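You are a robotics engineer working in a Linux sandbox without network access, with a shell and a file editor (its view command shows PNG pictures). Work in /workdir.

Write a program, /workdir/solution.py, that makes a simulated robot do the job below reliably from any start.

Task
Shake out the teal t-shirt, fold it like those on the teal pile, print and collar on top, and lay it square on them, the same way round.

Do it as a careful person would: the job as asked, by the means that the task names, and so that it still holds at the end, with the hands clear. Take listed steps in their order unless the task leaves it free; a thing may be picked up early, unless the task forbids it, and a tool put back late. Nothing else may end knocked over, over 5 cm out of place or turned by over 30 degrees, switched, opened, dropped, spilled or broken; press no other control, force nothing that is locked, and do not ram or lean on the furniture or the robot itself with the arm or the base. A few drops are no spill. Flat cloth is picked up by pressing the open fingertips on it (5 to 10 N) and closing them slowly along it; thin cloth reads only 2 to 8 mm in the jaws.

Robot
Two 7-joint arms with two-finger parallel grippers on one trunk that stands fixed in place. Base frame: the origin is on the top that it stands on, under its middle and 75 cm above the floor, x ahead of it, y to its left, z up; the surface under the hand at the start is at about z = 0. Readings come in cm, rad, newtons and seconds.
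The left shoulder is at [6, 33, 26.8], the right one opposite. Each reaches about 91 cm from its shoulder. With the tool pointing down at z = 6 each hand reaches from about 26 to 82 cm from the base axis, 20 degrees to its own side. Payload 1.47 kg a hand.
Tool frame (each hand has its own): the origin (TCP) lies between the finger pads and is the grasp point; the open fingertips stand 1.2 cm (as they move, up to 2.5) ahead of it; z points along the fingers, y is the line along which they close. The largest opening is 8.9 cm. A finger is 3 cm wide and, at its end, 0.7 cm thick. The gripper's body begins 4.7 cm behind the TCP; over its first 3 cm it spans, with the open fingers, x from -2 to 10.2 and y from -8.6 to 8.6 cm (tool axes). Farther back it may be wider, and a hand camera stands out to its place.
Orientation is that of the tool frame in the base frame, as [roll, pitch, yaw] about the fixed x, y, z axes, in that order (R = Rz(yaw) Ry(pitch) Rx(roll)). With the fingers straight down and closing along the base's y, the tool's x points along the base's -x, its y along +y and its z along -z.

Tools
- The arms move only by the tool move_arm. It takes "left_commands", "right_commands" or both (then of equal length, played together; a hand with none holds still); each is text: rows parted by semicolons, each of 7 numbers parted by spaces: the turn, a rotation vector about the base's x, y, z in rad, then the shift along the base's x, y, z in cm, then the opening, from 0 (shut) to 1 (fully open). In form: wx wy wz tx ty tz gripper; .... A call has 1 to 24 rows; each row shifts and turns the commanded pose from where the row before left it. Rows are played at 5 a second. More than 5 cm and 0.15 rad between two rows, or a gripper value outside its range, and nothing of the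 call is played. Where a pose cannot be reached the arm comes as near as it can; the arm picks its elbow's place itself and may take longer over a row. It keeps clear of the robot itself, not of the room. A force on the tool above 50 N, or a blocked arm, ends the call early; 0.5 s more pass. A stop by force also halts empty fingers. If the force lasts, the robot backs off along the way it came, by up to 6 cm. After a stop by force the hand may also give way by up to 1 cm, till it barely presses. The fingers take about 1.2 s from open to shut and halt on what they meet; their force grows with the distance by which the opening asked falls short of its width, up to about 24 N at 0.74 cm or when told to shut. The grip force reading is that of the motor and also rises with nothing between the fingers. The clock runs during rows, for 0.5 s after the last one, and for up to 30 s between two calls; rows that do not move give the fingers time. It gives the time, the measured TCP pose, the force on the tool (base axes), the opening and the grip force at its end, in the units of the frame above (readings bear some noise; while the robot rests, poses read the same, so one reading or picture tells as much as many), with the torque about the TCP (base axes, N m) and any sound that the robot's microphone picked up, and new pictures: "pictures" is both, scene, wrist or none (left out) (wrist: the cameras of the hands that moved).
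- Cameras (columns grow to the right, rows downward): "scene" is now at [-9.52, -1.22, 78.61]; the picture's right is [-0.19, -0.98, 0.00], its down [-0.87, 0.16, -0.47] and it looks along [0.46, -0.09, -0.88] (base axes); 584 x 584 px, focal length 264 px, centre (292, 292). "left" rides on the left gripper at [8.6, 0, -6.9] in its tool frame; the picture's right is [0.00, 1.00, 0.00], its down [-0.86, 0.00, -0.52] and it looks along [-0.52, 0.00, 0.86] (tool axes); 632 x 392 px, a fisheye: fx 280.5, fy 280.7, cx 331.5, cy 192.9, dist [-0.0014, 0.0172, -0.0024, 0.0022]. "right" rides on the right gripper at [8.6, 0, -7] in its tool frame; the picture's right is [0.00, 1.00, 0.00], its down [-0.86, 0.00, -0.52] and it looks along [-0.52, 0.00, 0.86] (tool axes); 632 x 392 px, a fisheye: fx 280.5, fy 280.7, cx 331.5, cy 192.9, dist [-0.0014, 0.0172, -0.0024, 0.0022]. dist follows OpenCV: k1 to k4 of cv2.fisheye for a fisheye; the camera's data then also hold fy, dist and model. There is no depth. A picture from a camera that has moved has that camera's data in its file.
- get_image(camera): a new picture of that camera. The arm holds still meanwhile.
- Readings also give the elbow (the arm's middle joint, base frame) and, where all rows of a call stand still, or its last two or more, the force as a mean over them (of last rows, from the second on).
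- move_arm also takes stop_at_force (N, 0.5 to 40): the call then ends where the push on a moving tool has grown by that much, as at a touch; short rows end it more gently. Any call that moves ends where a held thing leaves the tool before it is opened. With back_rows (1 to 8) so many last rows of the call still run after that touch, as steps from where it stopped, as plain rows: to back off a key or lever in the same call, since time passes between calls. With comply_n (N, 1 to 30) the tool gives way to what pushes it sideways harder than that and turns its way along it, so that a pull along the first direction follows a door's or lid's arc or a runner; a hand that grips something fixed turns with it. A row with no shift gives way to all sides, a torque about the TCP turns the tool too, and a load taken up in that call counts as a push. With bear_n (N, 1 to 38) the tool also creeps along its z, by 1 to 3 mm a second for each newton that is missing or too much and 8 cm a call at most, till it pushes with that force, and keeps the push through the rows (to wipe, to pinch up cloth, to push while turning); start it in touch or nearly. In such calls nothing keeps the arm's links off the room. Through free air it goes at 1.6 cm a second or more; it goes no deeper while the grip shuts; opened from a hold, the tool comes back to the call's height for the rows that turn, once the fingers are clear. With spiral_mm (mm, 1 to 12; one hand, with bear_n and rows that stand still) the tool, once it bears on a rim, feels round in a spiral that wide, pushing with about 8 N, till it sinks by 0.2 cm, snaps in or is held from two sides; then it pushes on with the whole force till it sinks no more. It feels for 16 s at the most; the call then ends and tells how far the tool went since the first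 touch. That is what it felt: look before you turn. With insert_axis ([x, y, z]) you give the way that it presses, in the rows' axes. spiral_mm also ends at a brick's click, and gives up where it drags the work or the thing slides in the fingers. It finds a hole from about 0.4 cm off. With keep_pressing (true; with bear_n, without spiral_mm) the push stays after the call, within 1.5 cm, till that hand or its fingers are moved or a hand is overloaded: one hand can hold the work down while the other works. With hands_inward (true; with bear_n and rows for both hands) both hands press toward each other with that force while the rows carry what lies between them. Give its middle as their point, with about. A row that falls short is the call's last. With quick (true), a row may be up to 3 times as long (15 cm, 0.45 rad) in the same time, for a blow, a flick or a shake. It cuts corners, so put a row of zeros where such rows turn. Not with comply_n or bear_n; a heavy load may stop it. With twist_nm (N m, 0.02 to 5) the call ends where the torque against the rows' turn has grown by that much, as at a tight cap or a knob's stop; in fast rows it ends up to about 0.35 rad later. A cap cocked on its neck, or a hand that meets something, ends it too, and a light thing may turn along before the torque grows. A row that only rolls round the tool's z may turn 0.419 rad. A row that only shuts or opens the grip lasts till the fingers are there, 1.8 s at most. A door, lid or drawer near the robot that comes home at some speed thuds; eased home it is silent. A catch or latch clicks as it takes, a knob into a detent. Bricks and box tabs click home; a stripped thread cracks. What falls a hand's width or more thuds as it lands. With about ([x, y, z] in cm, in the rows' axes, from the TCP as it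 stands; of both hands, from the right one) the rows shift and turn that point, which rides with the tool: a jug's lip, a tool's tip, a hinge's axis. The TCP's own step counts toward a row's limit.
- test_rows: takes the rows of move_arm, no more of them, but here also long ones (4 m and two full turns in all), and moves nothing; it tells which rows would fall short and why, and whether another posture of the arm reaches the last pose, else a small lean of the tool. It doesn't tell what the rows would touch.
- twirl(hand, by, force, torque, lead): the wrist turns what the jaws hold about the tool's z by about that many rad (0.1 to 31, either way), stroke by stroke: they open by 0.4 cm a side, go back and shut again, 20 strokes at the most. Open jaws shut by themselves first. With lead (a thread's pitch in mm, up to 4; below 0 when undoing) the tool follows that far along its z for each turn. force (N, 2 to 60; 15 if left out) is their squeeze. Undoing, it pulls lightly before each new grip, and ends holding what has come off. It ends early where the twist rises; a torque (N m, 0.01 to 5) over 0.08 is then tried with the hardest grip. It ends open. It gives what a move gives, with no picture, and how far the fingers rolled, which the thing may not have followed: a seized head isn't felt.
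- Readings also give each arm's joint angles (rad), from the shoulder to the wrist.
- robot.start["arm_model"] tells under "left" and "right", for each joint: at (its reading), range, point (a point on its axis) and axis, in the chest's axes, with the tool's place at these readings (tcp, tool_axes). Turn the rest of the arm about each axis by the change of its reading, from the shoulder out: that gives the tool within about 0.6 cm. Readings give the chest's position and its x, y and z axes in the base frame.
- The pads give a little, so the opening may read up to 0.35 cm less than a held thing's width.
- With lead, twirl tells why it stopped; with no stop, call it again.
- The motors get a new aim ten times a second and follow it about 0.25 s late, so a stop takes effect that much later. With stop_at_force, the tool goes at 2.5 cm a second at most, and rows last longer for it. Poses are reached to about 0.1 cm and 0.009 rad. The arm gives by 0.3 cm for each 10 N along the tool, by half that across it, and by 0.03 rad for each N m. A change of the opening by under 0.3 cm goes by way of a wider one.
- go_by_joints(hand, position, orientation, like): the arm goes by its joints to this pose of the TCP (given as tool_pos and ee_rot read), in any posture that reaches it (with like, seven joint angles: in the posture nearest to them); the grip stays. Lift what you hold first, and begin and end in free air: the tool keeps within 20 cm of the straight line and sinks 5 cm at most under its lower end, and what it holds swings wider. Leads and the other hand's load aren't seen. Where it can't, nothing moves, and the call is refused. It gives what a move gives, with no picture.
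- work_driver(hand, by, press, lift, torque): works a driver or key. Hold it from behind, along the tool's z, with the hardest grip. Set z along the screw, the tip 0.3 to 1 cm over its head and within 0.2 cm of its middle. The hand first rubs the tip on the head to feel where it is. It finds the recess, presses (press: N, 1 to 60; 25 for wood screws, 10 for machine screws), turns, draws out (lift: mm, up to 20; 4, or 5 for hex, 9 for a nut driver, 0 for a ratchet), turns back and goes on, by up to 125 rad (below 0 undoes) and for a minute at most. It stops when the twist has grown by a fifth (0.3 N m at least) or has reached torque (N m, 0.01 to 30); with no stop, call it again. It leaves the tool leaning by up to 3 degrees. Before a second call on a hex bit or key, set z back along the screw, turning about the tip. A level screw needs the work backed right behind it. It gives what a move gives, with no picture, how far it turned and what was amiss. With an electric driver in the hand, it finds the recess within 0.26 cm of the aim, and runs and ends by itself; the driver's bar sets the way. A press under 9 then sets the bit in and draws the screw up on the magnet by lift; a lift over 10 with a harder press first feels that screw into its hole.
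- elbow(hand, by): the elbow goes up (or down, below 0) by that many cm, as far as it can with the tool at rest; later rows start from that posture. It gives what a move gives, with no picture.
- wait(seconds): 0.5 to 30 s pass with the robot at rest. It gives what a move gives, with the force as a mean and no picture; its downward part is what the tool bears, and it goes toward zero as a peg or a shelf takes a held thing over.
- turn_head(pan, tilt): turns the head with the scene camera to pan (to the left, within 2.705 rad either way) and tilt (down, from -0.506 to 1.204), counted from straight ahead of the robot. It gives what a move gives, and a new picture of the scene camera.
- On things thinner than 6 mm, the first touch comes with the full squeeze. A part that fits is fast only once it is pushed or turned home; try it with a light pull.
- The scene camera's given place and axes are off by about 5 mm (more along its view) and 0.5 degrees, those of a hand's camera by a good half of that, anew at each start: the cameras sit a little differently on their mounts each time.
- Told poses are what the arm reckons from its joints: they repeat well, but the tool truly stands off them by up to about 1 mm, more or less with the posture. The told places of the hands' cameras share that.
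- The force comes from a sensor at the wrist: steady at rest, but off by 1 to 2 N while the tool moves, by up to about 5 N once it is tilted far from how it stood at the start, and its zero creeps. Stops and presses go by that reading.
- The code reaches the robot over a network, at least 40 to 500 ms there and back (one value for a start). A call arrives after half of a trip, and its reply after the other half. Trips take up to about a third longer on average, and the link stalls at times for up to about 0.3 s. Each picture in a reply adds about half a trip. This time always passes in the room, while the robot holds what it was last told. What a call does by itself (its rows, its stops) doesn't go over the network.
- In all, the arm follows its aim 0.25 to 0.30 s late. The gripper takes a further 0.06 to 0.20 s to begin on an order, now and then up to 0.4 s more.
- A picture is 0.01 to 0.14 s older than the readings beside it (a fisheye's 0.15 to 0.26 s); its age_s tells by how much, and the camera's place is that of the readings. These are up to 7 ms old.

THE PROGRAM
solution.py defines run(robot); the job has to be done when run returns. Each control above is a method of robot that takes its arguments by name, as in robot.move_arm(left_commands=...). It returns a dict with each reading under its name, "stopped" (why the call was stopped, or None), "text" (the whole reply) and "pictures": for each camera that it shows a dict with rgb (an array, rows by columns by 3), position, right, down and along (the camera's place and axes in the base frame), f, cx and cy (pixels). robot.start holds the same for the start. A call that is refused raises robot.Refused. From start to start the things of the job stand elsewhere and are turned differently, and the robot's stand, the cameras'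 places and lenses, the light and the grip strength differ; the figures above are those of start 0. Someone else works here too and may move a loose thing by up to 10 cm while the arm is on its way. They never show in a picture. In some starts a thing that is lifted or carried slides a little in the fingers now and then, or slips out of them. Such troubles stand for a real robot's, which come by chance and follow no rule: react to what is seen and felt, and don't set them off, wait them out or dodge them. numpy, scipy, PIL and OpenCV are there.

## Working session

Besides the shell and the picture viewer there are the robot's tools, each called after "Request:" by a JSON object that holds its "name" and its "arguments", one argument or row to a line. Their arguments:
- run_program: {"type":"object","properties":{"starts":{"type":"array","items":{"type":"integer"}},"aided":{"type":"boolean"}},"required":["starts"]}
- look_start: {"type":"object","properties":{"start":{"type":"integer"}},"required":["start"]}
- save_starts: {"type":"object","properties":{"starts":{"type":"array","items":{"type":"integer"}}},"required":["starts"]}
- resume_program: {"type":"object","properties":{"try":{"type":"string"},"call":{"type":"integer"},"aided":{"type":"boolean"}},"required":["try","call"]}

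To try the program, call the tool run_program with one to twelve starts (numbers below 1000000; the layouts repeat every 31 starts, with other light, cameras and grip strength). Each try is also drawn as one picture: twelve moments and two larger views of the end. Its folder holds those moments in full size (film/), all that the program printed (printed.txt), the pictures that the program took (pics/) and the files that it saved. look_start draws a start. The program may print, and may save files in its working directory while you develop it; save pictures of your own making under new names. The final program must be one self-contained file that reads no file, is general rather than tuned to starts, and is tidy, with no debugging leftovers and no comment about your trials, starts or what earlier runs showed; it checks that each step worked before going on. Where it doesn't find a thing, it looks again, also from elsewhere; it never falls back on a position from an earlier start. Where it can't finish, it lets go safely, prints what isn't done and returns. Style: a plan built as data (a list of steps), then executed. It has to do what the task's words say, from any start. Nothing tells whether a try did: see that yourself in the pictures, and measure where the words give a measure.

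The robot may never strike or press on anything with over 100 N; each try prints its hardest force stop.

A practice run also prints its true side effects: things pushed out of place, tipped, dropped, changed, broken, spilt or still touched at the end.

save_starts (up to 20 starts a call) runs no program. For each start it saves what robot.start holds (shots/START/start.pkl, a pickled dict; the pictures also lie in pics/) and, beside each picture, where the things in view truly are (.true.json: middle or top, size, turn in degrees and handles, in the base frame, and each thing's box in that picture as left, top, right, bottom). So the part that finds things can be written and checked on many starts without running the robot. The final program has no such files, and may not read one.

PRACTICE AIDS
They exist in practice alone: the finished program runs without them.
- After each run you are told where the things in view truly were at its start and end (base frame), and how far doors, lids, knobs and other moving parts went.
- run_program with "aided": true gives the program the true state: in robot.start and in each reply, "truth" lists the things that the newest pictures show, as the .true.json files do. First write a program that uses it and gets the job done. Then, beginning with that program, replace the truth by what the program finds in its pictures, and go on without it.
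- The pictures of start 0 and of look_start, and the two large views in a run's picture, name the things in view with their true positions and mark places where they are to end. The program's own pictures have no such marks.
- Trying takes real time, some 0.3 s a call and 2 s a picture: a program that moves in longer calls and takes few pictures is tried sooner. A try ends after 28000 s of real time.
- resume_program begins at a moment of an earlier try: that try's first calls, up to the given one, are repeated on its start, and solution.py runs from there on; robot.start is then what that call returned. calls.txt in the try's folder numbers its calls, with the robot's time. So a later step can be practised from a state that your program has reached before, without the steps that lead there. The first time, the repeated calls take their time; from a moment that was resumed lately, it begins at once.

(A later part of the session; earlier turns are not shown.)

```bash
cd /workdir/dev; cat src/d_steps.py
```

```text
# ---------------------------------------------------------------- the steps

BESIDE_PILE = 50.8                      # from the pile's middle to that of the spread shirt
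FARTHEST_PINCH = 57.3                   # x up to which both fingertips are on the table
WRIST_SPARE = 35                        # by which a yaw must exceed the hand's bearing to keep the wrist in range
WIDE = 0.77                             # opening for a pinch that holds well or has to catch two layers
SHOULDER_POINT = 12                     # along the seam from the collar's tip
SIDE_SPAN, DIAGONAL_SPAN = 55.8, 66     # between the hands when they hold the shirt by one side, or diagonally
FOLD_ON_SEAM, FOLD_ON_HEM = 6.0, 11.3   # the far fold line, from the collar's tip and from the hem's corner
COLLAR_WIDTH, HEM_WIDTH = 22.6, 24.8    # of the strip, which widens toward both ends while it hangs
STRIP_X = 40.5                          # where the strip's centre line is laid
TRAIL_Y = -4                            # the y about which a hanging shirt is laid down
HALF_LINE, SKEW = 36.0, 0.7             # the pinches across the strip: how far below the collar, how far off square
FAR_INSET, NEAR_INSET = 4.5, 3.9        # and how far inside its edges
APART = 12                              # lean that keeps the wrists apart when the hands are close
LEFT_IN, TAUT = 12, 0.5


def both(left, right):
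    return {"left": left, "right": right}


def edge_pinch(point, inward, depth, grip=0.45):
    """Open fingers so far inside a point of the cloth's edge, closing along that edge."""
    x, y = point + depth * inward
    return Pose(min(x, FARTHEST_PINCH), y, 3.4, nearest_angle(heading(inward), 90), grip=grip)


def across_strip(middle, yaw, span, z, left_back=0.0, right_in=APART, grip=0.0):
    """Fingertips to both sides of the middle, leaning toward each other; the left ones also toward the collar."""
    out = way(yaw)
    left = Pose(*(middle + out * span / 2), z, yaw, *(perp(out) * left_back - out * (LEFT_IN if left_back > 20 else APART)), grip)
    right = Pose(*(middle - out * span / 2), z, yaw + 5, *(out * right_in), grip)
    return both(left.by_fingertips(), right.by_fingertips())


class Job:
    """What the steps hand on to each other, and the moves that several of them share."""

    def __init__(self, robot):
        self.robot, self.arms = robot, Arms(robot)
        self.pile = self.outline = self.span = self.pinches = None

    @property
    def lane(self):
        """The y about which the shirt is spread and folded."""
        return self.pile.middle[1] - BESIDE_PILE

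    def abreast(self, x, z, span, lean=0.0, aside=0.0):
        """Both hands at one x and z, to the sides of the lane."""
        return {hand: Pose(x, self.lane + aside + SIDE[hand] * span / 2, z, lean_x=lean) for hand in HANDS}

    def shirt_in(self, picture):
        return shirt_outline(picture, self.pile)

    def search(self, hand, finder):
        """What the finder finds in the hand's picture; failing that, in pictures from nearby."""
        home = self.arms.aim[hand]
        for shift in ((0, 0, 0), (3, 0, 8), (4, -8, 4), (4, 8, 4)):
            if any(shift):
                self.arms.go({hand: home.shifted(*shift)})
            try:
                return finder(self.arms.look(hand))
            except Trouble as trouble:
                missed = trouble
        self.arms.go({hand: home})
        raise missed

    def take(self, poses, seen=None, force=7, least_width=ONE_LAYER, via=()):
        """Lowers the open fingers on the cloth, makes sure that it still lies as seen, and pinches it."""
        poses = {hand: pose.but(yaw=max(pose.yaw, bearing(hand, pose) + WRIST_SPARE)) for hand, pose in poses.items()}
        try:
            self.arms.go(*via, {hand: pose.shifted(z=7) for hand, pose in poses.items()}, poses)
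            for hand, outline in (seen or {}).items():
                if not still_there(self.arms.look(hand), outline, poses[hand].place[:2]):
                    raise Trouble("the shirt no longer lies where it was seen")
            self.span = distance(*(aim[:2] for aim in self.arms.aim.values()))
            self.arms.pinch(poses, force, least_width)
        except Trouble:
            self.arms.rise(poses)
            raise

    def shake(self, span, aside=0.0):
        """Lifts the shirt taut, carries it beyond the table's edge and shakes it there."""
        high, low = (self.abreast(68, z, span, 45, aside) for z in (52, 40))
        self.arms.go(self.abreast(40, 30, np.clip(self.span, 46, span), 0, aside),
                     self.abreast(46, 53, span - 5, 20, aside), high)
        beats = [low, low, high, high] * 2 + [low]
        self.arms.play({hand: [beat[hand] for beat in beats] for hand in HANDS}, quick=True)

    def parked(self, hand):
        return Pose(46, self.lane + SIDE[hand] * 50, 34, 100, grip=1)

    def trail(self, hand, free):
        """Lets the shirt hang from one hand and lays its lowest end on the table, on the free hand's side."""
        self.arms.let_go(hands=[free])
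        aim, side = self.arms.aim[free], SIDE[hand]
        self.arms.go({free: aim.but(x=max(aim.x, 32), y=aim.y - 8 * side, z=np.clip(aim.z + 10, 22, 44))},
                     {free: self.parked(free)})
        aim = self.arms.aim[hand]
        self.arms.go({hand: aim.but(x=np.clip(aim.x, 44, 56), z=max(aim.z, 45), lean_x=20)},
                     {hand: Pose(43, TRAIL_Y - 11 * side, 77, 90, 52, -45 * side)},
                     {hand: Pose(44, TRAIL_Y + 17 * side, 40, 90, 10)})

    def take_end(self, hand, outward):
        self.arms.go({hand: Pose(44, TRAIL_Y + 16 * SIDE[hand], 28, grip=WIDE)})
        outline = self.search(hand, self.shirt_in)
        self.take({hand: edge_pinch(*find_end(outline, outward), 4.5, WIDE)})

    def give_up(self):
        """Lays down on the table what the hands still carry, and takes them clear."""
        with suppress(Trouble, self.robot.Refused):
            if self.arms.carriers:
                hand, free = self.arms.carrier_first()
                self.trail(hand, free)
                self.arms.go({hand: Pose(42, self.lane, 8)})
        for hand in HANDS:
            with suppress(Trouble, self.robot.Refused):
                self.arms.rise([hand])


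def survey(job):
    for turn in (None, (0.0, 1.05), (0.4, 0.95), (-0.4, 0.95)):
        if turn:
            job.robot.turn_head(pan=turn[0], tilt=turn[1])
        try:
            picture = job.arms.look("scene")
            job.pile = spot_pile(picture)
            job.outline = job.shirt_in(picture)
            return
        except Trouble as trouble:
            missed = trouble
    raise missed


def take_by_side(job):
    """The right hand pinches the far shoulder, the left one the far corner of the hem."""
    def hem_corner(picture):
        outline = job.shirt_in(picture)
        return outline, find_hem_corner(outline, neck)

    left_end, right_end = (find_end(job.outline, (0, SIDE[hand]))[0] for hand in HANDS)
    job.arms.swing(both(Pose(np.clip(left_end[0], 32, 50), left_end[1] - 3, 20, lean_x=-15),
                        Pose(np.clip(right_end[0] + 4, 39, 50), min(right_end[1] + 3, left_end[1] - 35), 24)))
    neck = job.search("right", lambda picture: find_neck(job.shirt_in(picture)))
    outline, corner = job.search("left", hem_corner)
    job.take(both(edge_pinch(*corner, 5.2, WIDE), edge_pinch(*neck.shoulder(1, SHOULDER_POINT), 2.2)),
             both(outline, neck.outline))


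def shake_out(job):
    job.shake(SIDE_SPAN)


def spread(job):
    """Draws the shirt over the table's edge toward the robot, so that it lies flat with its other face up."""
    def at(x, z, lean, hem_ahead=0):
        poses = job.abreast(x, z, SIDE_SPAN, lean)
        return both(poses["left"].shifted(x=-hem_ahead), poses["right"])

    job.arms.go(at(66, 14, 10), at(48, 7, -15), at(29, 6, -35, 3.2), at(23.5, 5, -40, 4.6))
    job.arms.let_go()
    job.arms.go({hand: aim.shifted(x=3, z=6) for hand, aim in job.arms.aim.items()})


def take_by_fold_line(job):
    """Pinches the shoulder and the hem where the far side is to be folded under."""
    def collar(picture):
        outline = job.shirt_in(picture)
        if not shows_print(picture, outline):
            raise Trouble("the print is not on top")
        return find_neck(outline)

    def hem(picture):
        outline = job.shirt_in(picture)
        return outline, *find_hem(outline, neck)

    job.arms.go(both(Pose(43, job.lane + 26, 30, grip=0.45), Pose(43, job.lane - 26, 37, grip=0.45)))
    neck = job.search("right", collar)
    outline, corner, across = job.search("left", hem)
    poses = both(edge_pinch(corner - across * FOLD_ON_HEM, -perp(across), 3, 0.5),
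                 edge_pinch(*neck.shoulder(1, FOLD_ON_SEAM), 3))
    job.take({hand: pose.but(yaw=90) for hand, pose in poses.items()}, both(outline, neck.outline))


def fold_sides(job):
    """The far side drops behind the lifted fold line; the near one is laid down first and then covered."""
    def at(x, z, lean, slack=0):
        return job.abreast(x, z, job.span + 2 - slack, lean, aside=-1)

    widths = both(HEM_WIDTH, COLLAR_WIDTH)
    above_near_edge = {hand: pose.shifted(x=-widths[hand] / 2, z=widths[hand])
                       for hand, pose in at(STRIP_X + 0.7, 4.7, -28).items()}
    at_far_edge = {hand: pose.shifted(x=widths[hand] / 2) for hand, pose in at(STRIP_X + 0.9, 4.5, -35).items()}
    job.arms.go(at(50, 20, 0, slack=2), at(49.5, 54, 20))
    job.arms.go(at(49.5, 52, 15), above_near_edge, step=3)
    job.arms.go(at_far_edge, step=3)
    job.arms.let_go(0.3)
    job.arms.go({hand: aim.shifted(x=3, z=4.5) for hand, aim in job.arms.aim.items()})


def take_by_half_line(job):
    """Pinches both layers of the strip at two points across its middle."""
    def neat_strip(picture):
        strip = find_strip(job.shirt_in(picture))
        widths = [distance(*strip.edges(station)) for station in range(8, 62, 6)]
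        if abs(strip.length - SHIRT_LENGTH) > 5 or np.abs(np.subtract(widths, HEM_WIDTH)).max() > 5:
            raise Trouble("the sides are not folded under evenly")
        if not shows_print(picture, strip.outline):
            raise Trouble("the print is not on top")
        return strip

    pile_y = job.pile.middle[1]
    job.arms.go(both(Pose(50, pile_y - 12, 25, 110, grip=1), Pose(52, job.lane - 21, 25, 130, grip=1)),
                both(Pose(45, pile_y, 38, 180, grip=1), Pose(49, job.lane - 1, 36, 185, grip=1)))
    job.pile = job.search("left", measure_pile)
    strip = job.search("right", neat_strip)
    far, near = strip.edges(HALF_LINE)
    far, near = far + unit(near - far) * FAR_INSET, near + unit(far - near) * NEAR_INSET
    job.pinches = ((far + near) / 2, nearest_angle(heading(far - near), 180) + SKEW, distance(far, near))
    clear_of_pile = {"left": Pose(36, job.lane + 19, 25, 180, APART, grip=WIDE)}
    job.take(across_strip(*job.pinches, z=1.3, grip=WIDE), both(strip.outline, strip.outline),
             force=8, least_width=TWO_LAYERS, via=[clear_of_pile])
    job.span = distance(far, near) + TAUT


def halve(job):
    """Lifts the strip until both halves hang side by side."""
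    middle, yaw, _ = job.pinches
    job.arms.go(across_strip(middle, yaw, job.span, 14, 18),
                across_strip(np.array([middle[0] - 3, max(middle[1], -12)]), yaw, job.span, 40, 30), step=3.5)
    job.arms.keep_elbows_up()


def lay_on_pile(job):
    """Turns the shirt in the air, sets its ends on the pile's collar edge and lays it down toward the fold."""
    def over_pile(before_fold, height, left_back, spare):
        spot = pile.fold - pile.along * before_fold + perp(pile.along) * (FAR_INSET - NEAR_INSET) / 2
        return across_strip(spot, pile_yaw, job.span, PILE_TOP + height, left_back, max(APART, reaching - spare))

    (middle, yaw, _), pile = job.pinches, job.pile
    pile_yaw = heading(pile.along) + 90
    reaching = np.clip(2.4 * (pile.fold[1] - job.span / 2 - 17), APART, 42)     # lean that lets the right hand reach
    halfway = np.array([35, (middle[1] + pile.fold[1]) / 2 - 3])
    job.arms.go(across_strip(halfway, (yaw + pile_yaw) / 2, job.span, 42, 36),
                over_pile(31, 38, 38, 7), over_pile(35, 36.5, 38, 7), step=3)
    job.arms.keep_elbows_up()
    job.arms.go(over_pile(35, 32.3, 38, 7), over_pile(22.7, 19.5, 30, 12),
                over_pile(6.6, 3, 25, 0), over_pile(3, 2.6, 25, 0), step=2.5)
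    job.arms.let_go(0.3)
    left, right = job.arms.aim.values()
    job.arms.go(both(left.shifted(x=2, y=1, z=7), right.shifted(x=-1, y=-5, z=6)))


def pat_flat(job):
    """Presses the fold flat, and the place where the sleeves lie inside."""
    pile = job.pile
    job.arms.go({"right": Pose(44, pile.middle[1] - 35, 26, 95, grip=1)})
    for before_fold, height, lean in ((2.5, 1.4, 0), (23, 2.0, -20)):
        for aside in (8.5, -8.5):
            spot = pile.fold - pile.along * before_fold + perp(pile.along) * aside
            pose = Pose(*spot, PILE_TOP + height, 180, lean, grip=0.6).by_fingertips()
            job.arms.go(*({"left": pose.shifted(z=z)} for z in (7, 0, 0, 7)), step=3.5)


def inspect(job):
    """Looks at the pile from above and compares the shirt's edges with the pile's."""
    pile = job.pile
    job.arms.go({"left": Pose(45, pile.middle[1], 40, 180, grip=1)})
    picture = job.arms.look("left")
    found = outlines(teal_mask(top_view(picture, PILE_TOP + 1.5)) & filled(pile.corners(15)))
    if not found or not shows_print(picture, found[0], PILE_TOP + 1.5):
        raise Trouble("the print does not show on the pile")
    s, t = (found[0] - pile.middle) @ pile.along, (found[0] - pile.middle) @ perp(pile.along)
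    over = max(np.abs(s).max() - FOLDED_LENGTH / 2 - 1.4, np.abs(t).max() - FOLDED_WIDTH / 2 - 1)
    if over > 2.5:
        raise Trouble(f"the shirt overhangs the pile by {over:.1f} cm")


# ---------------------------------------------------------------- a shirt that has slipped or lies crumpled

def take_off_pile(job):
    """The right hand pinches the shirt on the pile by its nearer shoulder."""
    spot = job.pile.fold - job.pile.along * 26 - perp(job.pile.along) * 8
    job.arms.go({"left": Pose(44, job.pile.middle[1] + 20, 40, 150, grip=1)})
    job.take({"right": Pose(*spot, PILE_TOP + 6, grip=0.45)})


def take_by_diagonal(job):
    """Takes the lowest end of the hanging shirt twice over, which gives a sleeve and the opposite hem corner."""
    if not job.arms.carriers:
        job.arms.rise()
        job.arms.swing({hand: job.parked(hand) for hand in HANDS})
        job.take_end("right", (1, -1))
    hands = job.arms.carrier_first()
    for hand, free in (hands, hands[::-1]):
        job.trail(hand, free)
        job.take_end(free, (0, SIDE[free]))


def lay_open(job):
    """Shakes the shirt and lays its hanging side, which has the collar, on the table; the left hand keeps hold."""
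    def at(x, z, lean):
        return job.abreast(x, z, DIAGONAL_SPAN, lean, aside=6)

    job.shake(DIAGONAL_SPAN, aside=6)
    job.arms.go(at(64, 57, 45), at(54, 57, 30), at(54, 48, 25))
    job.arms.go(at(28, 22, -25), {"right": Pose(24, job.lane - 24, 6, lean_x=-40)}, step=3)
    job.arms.let_go(hands=["right"])


def take_by_shoulder(job):
    """The right hand pinches the shoulder on that side whose hem corner the left hand holds."""
    job.arms.go({"right": job.arms.aim["right"].shifted(x=5, z=10)}, {"right": Pose(46, job.lane - 6, 34, grip=0.45)})
    neck = job.search("right", lambda picture: find_neck(job.shirt_in(picture)))
    side = 1 if neck.middle[1] < job.lane + 6 else -1
    job.take({"right": edge_pinch(*neck.shoulder(side, SHOULDER_POINT), 2.2)})
    if side < 0:
        raise Trouble("its collar lies to the left")


# ---------------------------------------------------------------- the plan

class Step(NamedTuple):
    what: str
    do: Callable
    again_from: tuple = ()      # the steps to go on from after its first, second, ... failure


PLAN = [
    Step("find the shirt and the pile", survey),
    Step("take the shirt by a shoulder and a hem corner", take_by_side, (survey, survey, take_by_diagonal) * 2),
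    Step("shake it out", shake_out, (take_by_diagonal,) * 3),
    Step("spread it", spread, (take_by_diagonal,) * 3),
    Step("take it by its far fold line", take_by_fold_line, (take_by_fold_line, survey) * 4),
    Step("fold its sides under", fold_sides, (take_by_diagonal,) * 3),
    Step("take it across its middle", take_by_half_line, (take_by_half_line, take_by_half_line, take_by_diagonal) * 2),
    Step("fold it in half", halve, (take_by_diagonal,) * 2),
    Step("lay it on the pile", lay_on_pile, (take_by_diagonal,) * 2),
    Step("pat it flat", pat_flat, (inspect,)),
    Step("see that it lies square", inspect, (take_off_pile,)),
]

UNTANGLE = [
    Step("take it off the pile", take_off_pile, (take_off_pile,)),
    Step("take it by opposite corners", take_by_diagonal, (take_by_diagonal,) * 4),
    Step("lay it open", lay_open, (take_by_diagonal,) * 3),
    Step("take it by a shoulder again", take_by_shoulder, (take_by_diagonal,) * 4),
    *PLAN[2:],
]


def steps_from(first):
    return next(steps[k:] for steps in (PLAN, UNTANGLE) for k, step in enumerate(steps) if step.do is first)


def run(robot):
    job, to_do = Job(robot), list(PLAN)
    ways_on = {step.do: list(step.again_from) for step in PLAN + UNTANGLE}
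    while to_do:
        step = to_do[0]
        try:
            step.do(job)
            to_do.pop(0)
        except (Trouble, robot.Refused) as trouble:
            print(f"Could not {step.what}: {trouble}.")
            if not ways_on[step.do]:
                job.give_up()
                print("Not done: " + "; ".join(step.what for step in to_do) + ".")
                return
            to_do = steps_from(ways_on[step.do].pop(0))
    print("The shirt lies folded on the pile.")
```

```bash
cd /workdir/dev; cat src/z_dev.py; cat mk2.sh; cat v6.py; cat v7.py; cat fake3.py; cat e17.py e18.py vw.py; ls /workdir; ls /workdir/runs | tail -30
```

```text
# ================= development wrapper =================
import time as _time, sys as _sys, traceback as _tb, json as _json
_print=print; _LOG=open('log.txt','w')
def print(*a,**k): _print(*a,file=_LOG,flush=True)
np.set_printoptions(precision=1, suppress=True, linewidth=200)
class _Enough(Exception): pass
class _Proxy:
    def __init__(s,r): s._r=r; s.start=r.start; s.Refused=r.Refused; s.t0=_time.time(); s.n=0; s.t=0; s.hook=None
    def __getattr__(s,name):
        f=getattr(s._r,name)
        def call(**kw):
            fr=_sys._getframe(); names=[]
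            while fr: names.append(fr.f_code.co_name); fr=fr.f_back
            tag=next((n for n in names if n in _STEPS),'?')
            if s.hook: s.hook(tag,name,kw)
            try: L=f(**kw)
            except s.Refused as e: print('REFUSED',tag,name,e); raise
            s.n+=1; s.t=L.get('time_s',0)
            if name=='get_image':
                print(f'#{s.n} {tag} look',kw['camera'])
                for t in L.get('truth') or []:
                    if 'teal' in t['name']: print('   box',t['name'][0],t.get('box'),np.round(L['pictures'][kw['camera']]['position'],2).tolist())
                return L
            print(f"#{s.n} [{L['time_s']:.1f}/{_time.time()-s.t0:.0f}] {tag} {name if name!='move_arm' else 'pinch' if 'bear_n' in kw else ''}:",*[f"{h[0]}{np.array(L[h+'_tool_pos'])} w{L[h+'_width']:.2f} F{np.array(L[h+'_force'])} e{np.round(L[h+'_elbow']).astype(int)} q7 {L[h+'_joint angles'][6]:.1f}" for h in HANDS],'STOP '+str(L['stopped']) if L.get('stopped') else '')
            for t in L.get('truth') or []:
                if t['name']=='teal t-shirt': print('   truth',_json.dumps({k:v for k,v in t.items() if k not in('name','box')}))
            return L
        return call
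_STEPS={st.do.__name__ for st in PLAN+UNTANGLE}|{'give_up'}
_run=run
def _variant(S,proxy): pass
def run(robot):
    S=min(_T,key=lambda s:sum(abs(a-b) for a,b in zip(_T[s],[*robot.start['right_tool_pos'],*robot.start['left_tool_pos']])))
    p=_Proxy(robot); print('layout',S); _variant(S,p)
    try: _run(p)
    except _Enough: print('enough')
    except Exception: print(_tb.format_exc()); raise
_mp=measure_pile
def measure_pile(pic): r=_mp(pic); print('pile',np.round(r.fold,2).tolist(),round(heading(r.along),2)); return r
_fs=find_strip
def find_strip(o):
    r=_fs(o); print('strip collar',r.collar,'dir %.1f L %.1f'%(heading(r.along),r.length),*['%d:%.1f/%.1f'%(s,*[(e-r.collar)@perp(r.along) for e in r.edges(s)]) for s in (8,20,35,50,63)]); return r
_st=still_there
def still_there(picture,outline,spot):
    r=_st(picture,outline,spot)
    if not r: print('still_there False')
    return r
_fn=find_neck
def find_neck(o):
    r=_fn(o); print('neck',r.middle); return r
def _swap(name,new):
    for steps in (PLAN,UNTANGLE):
        for k,st in enumerate(steps):
            steps[k]=st._replace(do=new if st.do.__name__==name else st.do,again_from=tuple(new if f.__name__==name else f for f in st.again_from))
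def _wrap(name,before=None,after=None):
    old=next(st.do for st in PLAN+UNTANGLE if st.do.__name__==name)
    def new(job):
        if before: before(job)
        old(job)
        if after: after(job)
    new.__name__=name; _swap(name,new)
#!/bin/bash
# mk2.sh [variant file | final]
cd /workdir/dev/src
if [ "$1" = final ]; then cat [a-d]_*.py > /workdir/solution.py; else
python3 - > /tmp/tab.py <<'P'
import pickle,glob
T={}
for f in glob.glob('/workdir/shots/*/start.pkl'):
    n=int(f.split('/')[-2])
    if n>=100: p=pickle.load(open(f,'rb')); T[n]=[*p['right_tool_pos'],*p['left_tool_pos']]
print('_T=',T)
P
cat [a-d]_*.py z_dev.py /tmp/tab.py ${1:+../$1} > /workdir/solution.py; fi
python3 -m py_compile /workdir/solution.py
def _variant(S,proxy):
    def hook(tag,name,kw):
        if tag in ('draw_out','take_off_pile'): raise _Enough
    proxy.hook=hook
    def side(job):
        a=job.arms; y=job.pile.middle[1]
        a.go({'right':Pose(38,y-27,15,90,0,25,1)}); a.look('right')
        a.go({'right':Pose(44,y-45,26,90,0,0,1)})
        for s in (-1,1):
            a.go({'left':Pose(42,y+s*14,30,180,grip=1)}); a.look('left')
    _wrap('inspect',before=side)
DROP={105:('left','spread'),106:('right','spread'),107:('right','fold_sides'),108:('none','take_by_side'),111:('left','fold_sides'),114:('right','spread')}
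FOLD={113:{},115:dict(LEFT_IN=28),116:dict(FAR_INSET=3.7,NEAR_INSET=3.4),117:dict(LEFT_IN=28,FAR_INSET=3.7,NEAR_INSET=3.4),118:dict(TAUT=1.5),119:dict(LEFT_IN=28,TAUT=1.5)}
def _variant(S,proxy):
    V=FOLD.get(S,{}); globals().update(V); print('variant',' '.join(f'{k[:6]}={v}' for k,v in V.items()))
    drop=DROP.get(S); done=[]
    def hook(tag,name,kw):
        if drop and proxy.t>175: raise _Enough
        if not drop and tag in ('take_by_diagonal','take_off_pile'): raise _Enough
        if name=='move_arm' and tag in('take_by_diagonal','lay_open','take_by_shoulder') and max(kw.get(h+'_commands','').count(';') for h in HANDS)>6: kw['pictures']='scene'
    proxy.hook=hook
    def induce(job):
        if done: return
        done.append(1); a=job.arms
        if drop[0]=='none': raise Trouble('induced')
        if drop[1]=='fold_sides': a.go(job.abreast(50,20,job.span),job.abreast(49.5,54,job.span+2,20))
        a.let_go(hands=[drop[0]]); raise Trouble('induced')
    if drop:
        if drop[0]=='none': PLAN[1]=PLAN[1]._replace(again_from=(take_by_diagonal,survey,survey,take_by_diagonal))
        _wrap(drop[1],before=induce)
        def stop(job):
            if done: raise _Enough
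        _wrap('take_by_fold_line',after=stop)
    def side(job):
        a=job.arms; y=job.pile.middle[1]
        a.go({'right':Pose(38,y-27,15,90,0,25,1)}); a.look('right')
        a.go({'right':Pose(44,y-45,26,90,0,0,1)})
        for s in (-1,1):
            a.go({'left':Pose(42,y+s*14,30,180,grip=1)}); a.look('left')
    _wrap('inspect',before=side)
"""dry run: pictures of run 013, synthetic outlines in the recovery"""
import sys,glob; sys.path.insert(0,'/workdir/dev')
from fake import *; from vw import load
n=int(sys.argv[1]); src=int(sys.argv[2]) if len(sys.argv)>2 else 0
class F2(Fake):
    def __init__(s):
        super().__init__(n); s.P={c:[load(f) for f in sorted(glob.glob(f'/workdir/runs/013_start{src}/pics/*_{c}.png'))] for c in('left','right','scene')}
    def reply(s):
        r=super().reply()
        for h in s.q: r[h+'_width']=max(s.w[h],.7)
        return r
    def get_image(s,camera):
        fr=sys._getframe(); names=[]
        while fr: names.append(fr.f_code.co_name); fr=fr.f_back
        k={'take_by_side':1,'take_by_fold_line':3,'take_by_half_line':5,'inspect':7}
        k=next((k[x] for x in names if x in k),1)+('take' in names); s.names=names
        r=s.reply(); r['pictures']={camera:s.P[camera][min(k,len(s.P[camera])-1)]}; return r
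    def elbow(s,hand,by): return s.reply()
G={}; exec(compile(open('/workdir/solution.py').read(),'solution.py','exec'),G)
F=F2(); so=G['shirt_outline']; cnt=[0]
def shirt_outline(p,pile):
    lane=pile.middle[1]-50.8
    if 'take_by_shoulder' in F.names:
        P=np.array([(0,1.7),(4,1.35),(7.4,0),(18.5,4.5),(35.5,16),(22,68),(-35.5,16),(-18.5,4.5),(-7.4,0),(-4,1.35)]); r=P-(35.5,16); u=r@(-.746,.666); v=-(r@(.666,.746))
        P=np.c_[9+np.abs(v),lane-27+u]
    elif 'take_end' in F.names: P=[(44,9),(36,-4),(44,-17),(52,-4)]
    else: return so(p,pile)
    return G['outlines'](G['filled'](np.array(P,float)),10)[0]
G['shirt_outline']=shirt_outline
G['run'](F)
"""digest of a recovery: where the named points are at each pinch"""
import re,sys,json,numpy as np
run=int(sys.argv[1])
for s in sys.argv[2:]:
    L=open(f'/workdir/runs/{run:03d}_start{s}/log.txt').read().split('\n'); print('==',s); on=False
    for i,l in enumerate(L):
        if l.startswith('Could'): on=True; print('  ',l[:150])
        if on and ' pinch:' in l:
            m=re.match(r'#(\d+) \[(.*?)/.*?\] (\S+) pinch: l\[(.*?)\] w(\S+) .*? r\[(.*?)\] w(\S+)',l)
            t=next((json.loads(x[9:]) for x in L[i+1:i+2] if x.startswith('   truth')),None)
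            P={h:np.array(m[k].split(),float) for h,k in(('l',4),('r',6))}
            out=''
            if t:
                N=dict(zip(['hemA','hemB','slA','slB','neck'],np.array(t['own_corners']+[t['neck']])))
                for h in P:
                    k=min(N,key=lambda n:np.linalg.norm(N[n]-P[h]+(0,0,2.5))); out+=f' {h}:{k} {np.linalg.norm(N[k]-P[h]+(0,0,2.5)):.0f}'
                out+='  '+' '.join(f'{k}{np.round(v).astype(int).tolist()}'.replace(' ','') for k,v in N.items())
            print('  ',m[1],m[2],m[3],np.round(P['l']),m[5],np.round(P['r']),m[7],out)
"""e18.py RUN tags starts: hand pictures taken in these steps after the first 'Could', as top views (first look of each series)"""
import re,sys
from vw import *
run=int(sys.argv[1]); tags=sys.argv[2].split(','); ims=[]
for s in sys.argv[3:]:
    d=f'/workdir/runs/{run:03d}_start{s}'
    L=[l for l in open(d+'/log.txt').read().split('\n') if not l.startswith('   ')]
    k=next(i for i,l in enumerate(L) if l.startswith('Could')); sel=[]
    for c in ('left','right'):
        looks=[(i,l) for i,l in enumerate(L) if re.match(r'#\d+ \S+ look '+c,l)]
        F=sorted(glob.glob(d+f'/pics/*_{c}.png'))[1:]
        if len(F)!=len(looks): print(s,c,len(F),len(looks)); continue
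        sel+=[(i,l,f) for (i,l),f in zip(looks,F) if i>k and l.split()[1] in tags]
    last=(-9,'')
    for i,l,f in sorted(sel):
        p=load(f); skip=i-last[0]<=2 and last[1]==l.split()[-1]; last=(i,l.split()[-1])
        if skip or p['position'][2]<20: continue
        ims.append(label(bright(topview(p,.4,box=(5,70,-60,50),res=4.4),.6),s+' '+l.replace('look ','')))
print(len(ims)); save('v.jpg',grid(ims[:15],3))
import sys,json,glob,os
sys.path.insert(0,'/workdir/dev')
from lib import *
def load(path):
    if not path.endswith('.png'): path+='.png'
    d=json.load(open(path[:-4]+'.json')); d={k:(np.array(v) if isinstance(v,list) else v) for k,v in d.items()}
    d['rgb']=cv2.imread(path)[...,::-1].copy(); return d
def bright(im,g=.7): return (255*(im/255.)**g).astype(np.uint8)
def save(name,im): cv2.imwrite('/workdir/view/'+name,np.ascontiguousarray(im[...,::-1]),[1,90] if name.endswith('jpg') else [])
def grid(ims,cols):
    h=max(i.shape[0] for i in ims); w=max(i.shape[1] for i in ims)
    ims=[np.pad(i,((0,h-i.shape[0]),(0,w-i.shape[1]),(0,0))) for i in ims]
    while len(ims)%cols: ims.append(np.zeros_like(ims[0]))
    return np.vstack([np.hstack(ims[i:i+cols]) for i in range(0,len(ims),cols)])
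def label(im,t):
    im=np.ascontiguousarray(im); cv2.putText(im,t,(4,im.shape[0]-6),0,.5,(0,0,0),3); cv2.putText(im,t,(4,im.shape[0]-6),0,.5,(255,255,0),1); return im
def rundir(n):
    return sorted(glob.glob(f'/workdir/runs/{int(n):03d}_*'))[0]
def nth(run,s,cam,k):
    return load(sorted(glob.glob(f'/workdir/runs/{run:03d}_start{s}*/pics/*_{cam}.png'))[k])
if __name__=='__main__':
    # vw.py RUN cols scale pattern...
    d=rundir(sys.argv[1]); cols=int(sys.argv[2]); sc=float(sys.argv[3]); ims=[]
    for pat in sys.argv[4:]:
        top=pat.startswith('T'); pat=pat.lstrip('T')
        for f in sorted(glob.glob(f'{d}/pics/{pat}*.png') if not pat.startswith('F') else glob.glob(f'{d}/film/{pat[1:]}*')):
            if pat.startswith('F'): im=cv2.imread(f)[...,::-1]
            else:
                p=load(f); im=topview(p,0.5,grid=True) if top else p['rgb']
            ims.append(label(cv2.resize(bright(im),None,fx=sc,fy=sc,interpolation=cv2.INTER_AREA if sc<1 else cv2.INTER_CUBIC),os.path.basename(f)[:-4]))
    save('v.jpg',grid(ims,cols))
__pycache__
dev
pics
runs
shots
solution.py
start0
view
021_start119
021_start120
021_start121
021_start122
021_start123
021_start124
022_start200
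022_start201
022_start202
022_start203
022_start204
022_start205
022_start206
022_start207
022_start208
022_start209
022_start210
022_start211
023_start105
023_start106
023_start107
023_start108
023_start111
023_start113
023_start114
023_start115
023_start116
023_start117
023_start118
023_start119
```

```bash
cd /workdir; ls runs/023_start113 runs/023_start113/film | head -50; ls runs/023_start113/pics | head -60; cat runs/023_start113/printed.txt | head -30; grep -v '^   ' runs/023_start113/log.txt | cut -c1-230 | head -90
```

```text
runs/023_start113:
calls.txt
film
film.png
log.txt
pics
printed.txt
solution.py

runs/023_start113/film:
00_0s.png
01_8s.png
02_19s.png
03_32s.png
04_48s.png
05_61s.png
06_66s.png
07_80s.png
08_96s.png
09_112s.png
10_120s.png
11_127s.png
000_left.json
000_left.png
000_right.json
000_right.png
000_scene.json
000_scene.png
001_scene.json
001_scene.png
005_right.json
005_right.png
006_left.json
006_left.png
008_left.json
008_left.png
009_right.json
009_right.png
021_right.json
021_right.png
022_left.json
022_left.png
024_left.json
024_left.png
025_right.json
025_right.png
037_left.json
037_left.png
038_right.json
038_right.png
041_left.json
041_left.png
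042_right.json
042_right.png
063_right.json
063_right.png
067_left.json
067_left.png
069_left.json
069_left.png
072_left.json
072_left.png
layout 113
variant 
#1 survey look scene
#2 [2.8/5] take_by_side go_by_joints: l[36.9 19.4 19.9] w8.88 F[ 0.1 -0.2  0.1] e[ 5 33 57] q7 -1.2 r[ 35.2 -17.1  35.1] w8.88 F[-0.2  0.  -0.2] e[  3 -44  54] q7 -2.4 
#3 [8.4/11] take_by_side go_by_joints: l[36.9 19.4 20. ] w8.88 F[0.3 0.2 0.3] e[ 5 34 57] q7 -1.2 r[ 39.  -22.4  24. ] w8.88 F[0.  0.2 0. ] e[ -2 -32  55] q7 1.8 
#4 take_by_side look right
neck [ 27.  -23.8]
#5 take_by_side look left
#6 [11.5/27] take_by_side : l[35.7 16.3  3.5] w6.88 F[-0.5 -0.2 -0.1] e[11 30 56] q7 -1.1 r[ 45.9 -23.7   3.4] w4.00 F[0.1 0.2 0. ] e[ 17 -32  55] q7 1.8 
#7 take_by_side look left
#8 take_by_side look right
#9 [19.0/245] take_by_side pinch: l[35.9 16.3  2.7] w0.44 F[ 0.2 -0.5  6.1] e[11 30 56] q7 -1.1 r[ 46.  -23.7   2.7] w0.52 F[0.1 0.9 7.5] e[ 17 -32  54] q7 1.9 
#10 [24.2/407] shake_out : l[67.9 19.2 51.7] w0.41 F[-0.1 -0.6 -0.6] e[13 31 56] q7 -1.2 r[ 67.7 -36.7  51.7] w0.48 F[ 0.2  0.7 -2. ] e[ 11 -33  56] q7 1.5 
#11 [26.9/479] shake_out : l[68.  19.2 39.8] w0.41 F[ 0.2 -0.9 -2.8] e[12 31 56] q7 -1.1 r[ 68.  -36.7  39.9] w0.48 F[ 0.6  0.7 -3.4] e[ 10 -33  56] q7 1.4 
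#12 [32.2/630] spread : l[18.9 19.2  5.2] w0.37 F[ 0.1 -0.2 -0.2] e[ 9 31 56] q7 -1.3 r[ 23.6 -36.6   5.1] w0.44 F[ 0.   1.  -0.4] e[ 11 -34  56] q7 1.5 
#13 [33.8/664] spread : l[18.9 19.2  5. ] w3.96 F[-0.2 -0.1  0. ] e[10 31 56] q7 -1.4 r[ 23.6 -36.5   5. ] w4.03 F[-0.3  0.7 -0.2] e[ 11 -34  56] q7 1.5 
#14 [35.0/681] spread : l[21.9 19.2 11. ] w3.96 F[-0.3 -0.5  0.3] e[ 7 32 56] q7 -1.3 r[ 26.4 -36.7  11.1] w4.03 F[-0.1  0.6 -0.2] e[  9 -33  56] q7 1.5 
#15 [37.3/684] take_by_fold_line : l[43.1 17.3 30. ] w3.96 F[0.4 0.  0.1] e[ 3 33 56] q7 -1.2 r[ 43.1 -34.7  36.9] w4.03 F[ 0.1  0.1 -0.7] e[  1 -33  56] q7 1.5 
#16 take_by_fold_line look right
neck [ 36.4 -42.4]
#17 take_by_fold_line look left
#18 [41.0/699] take_by_fold_line : l[46.2 21.6  3.4] w4.37 F[-0.5 -0.5  0.1] e[17 31 55] q7 -1.3 r[ 47.9 -36.8   3.4] w4.03 F[ 0.1 -0.1 -0.1] e[ 17 -34  54] q7 1.5 
#19 take_by_fold_line look left
#20 take_by_fold_line look right
#21 [48.4/875] take_by_fold_line pinch: l[46.5 21.6  2.7] w0.37 F[ 0.9 -1.   6.8] e[17 31 54] q7 -1.3 r[ 48.4 -36.8   2.7] w0.48 F[0.7 0.  6.8] e[ 18 -34  54] q7 1.5 
#22 [51.8/980] fold_sides : l[49.3 20.5 53.5] w0.37 F[-0.3 -1.1 -0.7] e[ 6 32 57] q7 -1.3 r[ 49.2 -39.9  53.6] w0.44 F[ 0.1  0.8 -1. ] e[  4 -33  57] q7 1.4 
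#23 [55.1/1036] fold_sides : l[28.8 20.5 29.4] w0.37 F[ 0.  -1.1 -0.9] e[ 0 33 56] q7 -1.3 r[ 29.9 -39.9  27.1] w0.44 F[-0.1  1.5 -0.5] e[  0 -32  56] q7 1.4 
#24 [59.1/1132] fold_sides : l[53.7 20.5  4.6] w0.37 F[-0.3 -0.7 -0.3] e[30 29 43] q7 -1.4 r[ 52.7 -40.    4.7] w0.44 F[-0.5  1.  -0.3] e[ 29 -36  45] q7 1.5 
#25 [60.6/1170] fold_sides : l[53.9 20.5  4.5] w2.63 F[ 0.  -0.3 -0.1] e[31 29 43] q7 -1.4 r[ 52.6 -40.    4.5] w2.63 F[-0.2  0.6 -0.2] e[ 29 -36  45] q7 1.5 
#26 [61.9/1198] fold_sides : l[56.7 20.5  9. ] w2.63 F[-0.4 -0.2 -0.5] e[31 29 42] q7 -1.4 r[ 55.7 -39.9   8.8] w2.63 F[-0.6  0.8 -0.3] e[ 30 -36  44] q7 1.5 
#27 [66.4/1204] take_by_half_line : l[45.1 42.1 38. ] w8.88 F[-0.1  0.2  0.2] e[ 4 33 57] q7 -0.2 r[49.1 -9.8 36.1] w8.88 F[-0.1  0.   0. ] e[ 12 -30  56] q7 0.4 
#28 take_by_half_line look left
pile [54.43, 42.0] 0.89
#29 take_by_half_line look right
strip collar [ 40.3 -45.3] dir 89.5 L 68.8 8:-12.0/11.7 20:-11.8/12.9 35:-12.1/13.2 50:-12.2/12.8 63:-12.9/13.4
#30 [71.8/1226] take_by_half_line : l[30.8 -9.3  3.7] w6.85 F[-0.3 -0.1  0.5] e[21 24 51] q7 1.8 r[48.7 -9.2  3.7] w6.85 F[-0.1  0.3  0.1] e[ 24 -28  50] q7 0.4 
#31 take_by_half_line look left
#32 take_by_half_line look right
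#33 [76.4/1337] take_by_half_line pinch: l[31.2 -9.6  3.1] w0.81 F[-0.3  0.   7.7] e[21 24 51] q7 1.8 r[48.8 -9.1  3.1] w0.81 F[-0.6 -0.3  9.2] e[ 24 -28  50] q7 0.4 
#34 [80.5/1480] halve : l[27.5 -7.8 41.7] w0.78 F[ 0.7  0.  -0.3] e[-7 33 53] q7 0.7 r[45.8 -9.4 41.8] w0.78 F[-1.   0.4 -0.6] e[ 16 -29  54] q7 0.5 
#35 [81.9/1521] halve elbow: l[27.5 -7.8 41.6] w0.78 F[ 0.6  0.1 -0.7] e[-3 37 55] q7 0.8 r[45.8 -9.4 41.8] w0.78 F[-0.9  0.4 -0.8] e[ 16 -29  54] q7 0.5 
#36 [85.3/1634] lay_on_pile : l[28.6 26.3 44. ] w0.78 F[ 0.1  0.1 -0.6] e[-2 48 52] q7 -0.5 r[38.3 11.5 44.4] w0.78 F[ 0.2  0.  -0.6] e[ 16 -25  54] q7 1.8 
#37 [88.3/1740] lay_on_pile : l[20.9 51.  42.4] w0.78 F[-0.4 -2.1 -0.4] e[ 1 55 46] q7 -1.2 r[19.5 31.8 42.6] w0.78 F[ 0.8  2.5 -1.7] e[ 11 -22  54] q7 2.8 
#38 [90.4/1797] lay_on_pile elbow: l[20.9 51.  42.3] w0.78 F[-0.3 -2.2 -0.3] e[ 2 36 56] q7 -2.1 r[19.5 31.8 42.5] w0.78 F[ 0.7  2.3 -1.3] e[ 11 -22  54] q7 2.8 
#39 [95.6/2021] lay_on_pile : l[52.3 51.4  8.6] w0.70 F[-0.5 -2.1  0.1] e[29 36 46] q7 -2.1 r[51.5 32.   8.4] w0.78 F[-0.5  2.5  0. ] e[ 28 -15  36] q7 2.1 
#40 [97.2/2070] lay_on_pile : l[52.4 51.6  8.8] w2.63 F[ 0.  -0.1  0. ] e[28 36 46] q7 -2.1 r[51.7 31.9  8.5] w2.66 F[ 1.   0.5 -0.9] e[ 28 -15  36] q7 2.1 
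#41 [98.5/2105] lay_on_pile : l[54.2 52.5 15.7] w2.63 F[ 0.1 -0.3 -0.4] e[28 37 46] q7 -2.1 r[50.5 26.9 14.3] w2.66 F[ 0.5  0.4 -1.3] e[ 27 -20  43] q7 2.1 
#42 [100.6/2113] pat_flat : l[54.2 52.4 15.7] w2.63 F[ 0.  -0.1  0.1] e[28 37 46] q7 -2.1 r[44.   6.7 26.1] w8.88 F[-0.2 -0.1  0.3] e[ 16 -26  54] q7 2.4 
#43 [105.5/2143] pat_flat : l[51.8 50.4 14.8] w5.33 F[-0.3  0.3  0.3] e[17 32 54] q7 -0.6 r[44.1  6.8 26.1] w8.88 F[-0.2  0.1  0.2] e[ 16 -25  54] q7 2.4 
#44 [108.7/2172] pat_flat : l[52.1 33.5 14.8] w5.33 F[0.2 0.2 0.4] e[13 31 56] q7 -0.1 r[44.1  6.8 26.1] w8.88 F[0.  0.1 0.2] e[ 16 -25  54] q7 2.4 
#45 [112.2/2198] pat_flat : l[32.2 50.2 15.3] w5.33 F[-0.2 -0.5 -0.1] e[ 3 40 55] q7 -0.2 r[44.   6.8 26.1] w8.88 F[0. 0. 0.] e[ 16 -25  54] q7 2.4 
#46 [115.0/2223] pat_flat : l[32.5 33.  15.2] w5.33 F[0.  0.2 0.3] e[ 2 41 55] q7 0.2 r[44.1  6.8 26.1] w8.88 F[0.1 0.1 0.1] e[ 16 -25  54] q7 2.4 
#47 [117.7/2227] ? : l[32.5 33.1 15.2] w5.33 F[-0.1  0.1 -0.1] e[ 2 41 55] q7 0.2 r[37.9 14.8 15. ] w8.88 F[ 0.6  0.3 -0.3] e[ 16 -25  54] q7 2.2 
#48 ? look right
#49 [119.9/2232] ? : l[32.5 33.1 15.2] w5.33 F[-0.1 -0.1  0.1] e[ 2 41 55] q7 0.2 r[44.  -3.3 26. ] w8.88 F[-0.3 -0.4 -0.1] e[ 11 -30  56] q7 2.2 
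#50 [121.7/2235] ? : l[42.  27.7 30.1] w8.88 F[-0.5 -0.2 -0.4] e[ 1 41 55] q7 0.4 r[44.1 -3.2 26. ] w8.88 F[0.  0.1 0. ] e[ 11 -30  56] q7 2.2 
#51 ? look left
#52 [124.6/2240] ? : l[42.  55.8 29.9] w8.88 F[ 0.3 -0.2  0.1] e[ 2 42 55] q7 -0.3 r[44.  -3.2 26. ] w8.88 F[-0.1  0.2 -0.1] e[ 11 -30  56] q7 2.2 
#53 ? look left
#54 [126.7/2244] inspect : l[45.  41.6 40.1] w8.88 F[0.  0.  0.2] e[ 4 40 56] q7 0.0 r[44.1 -3.2 26. ] w8.88 F[-0.1  0.1  0. ] e[ 11 -30  56] q7 2.2 
#55 inspect look left
The shirt lies folded on the pile.
```

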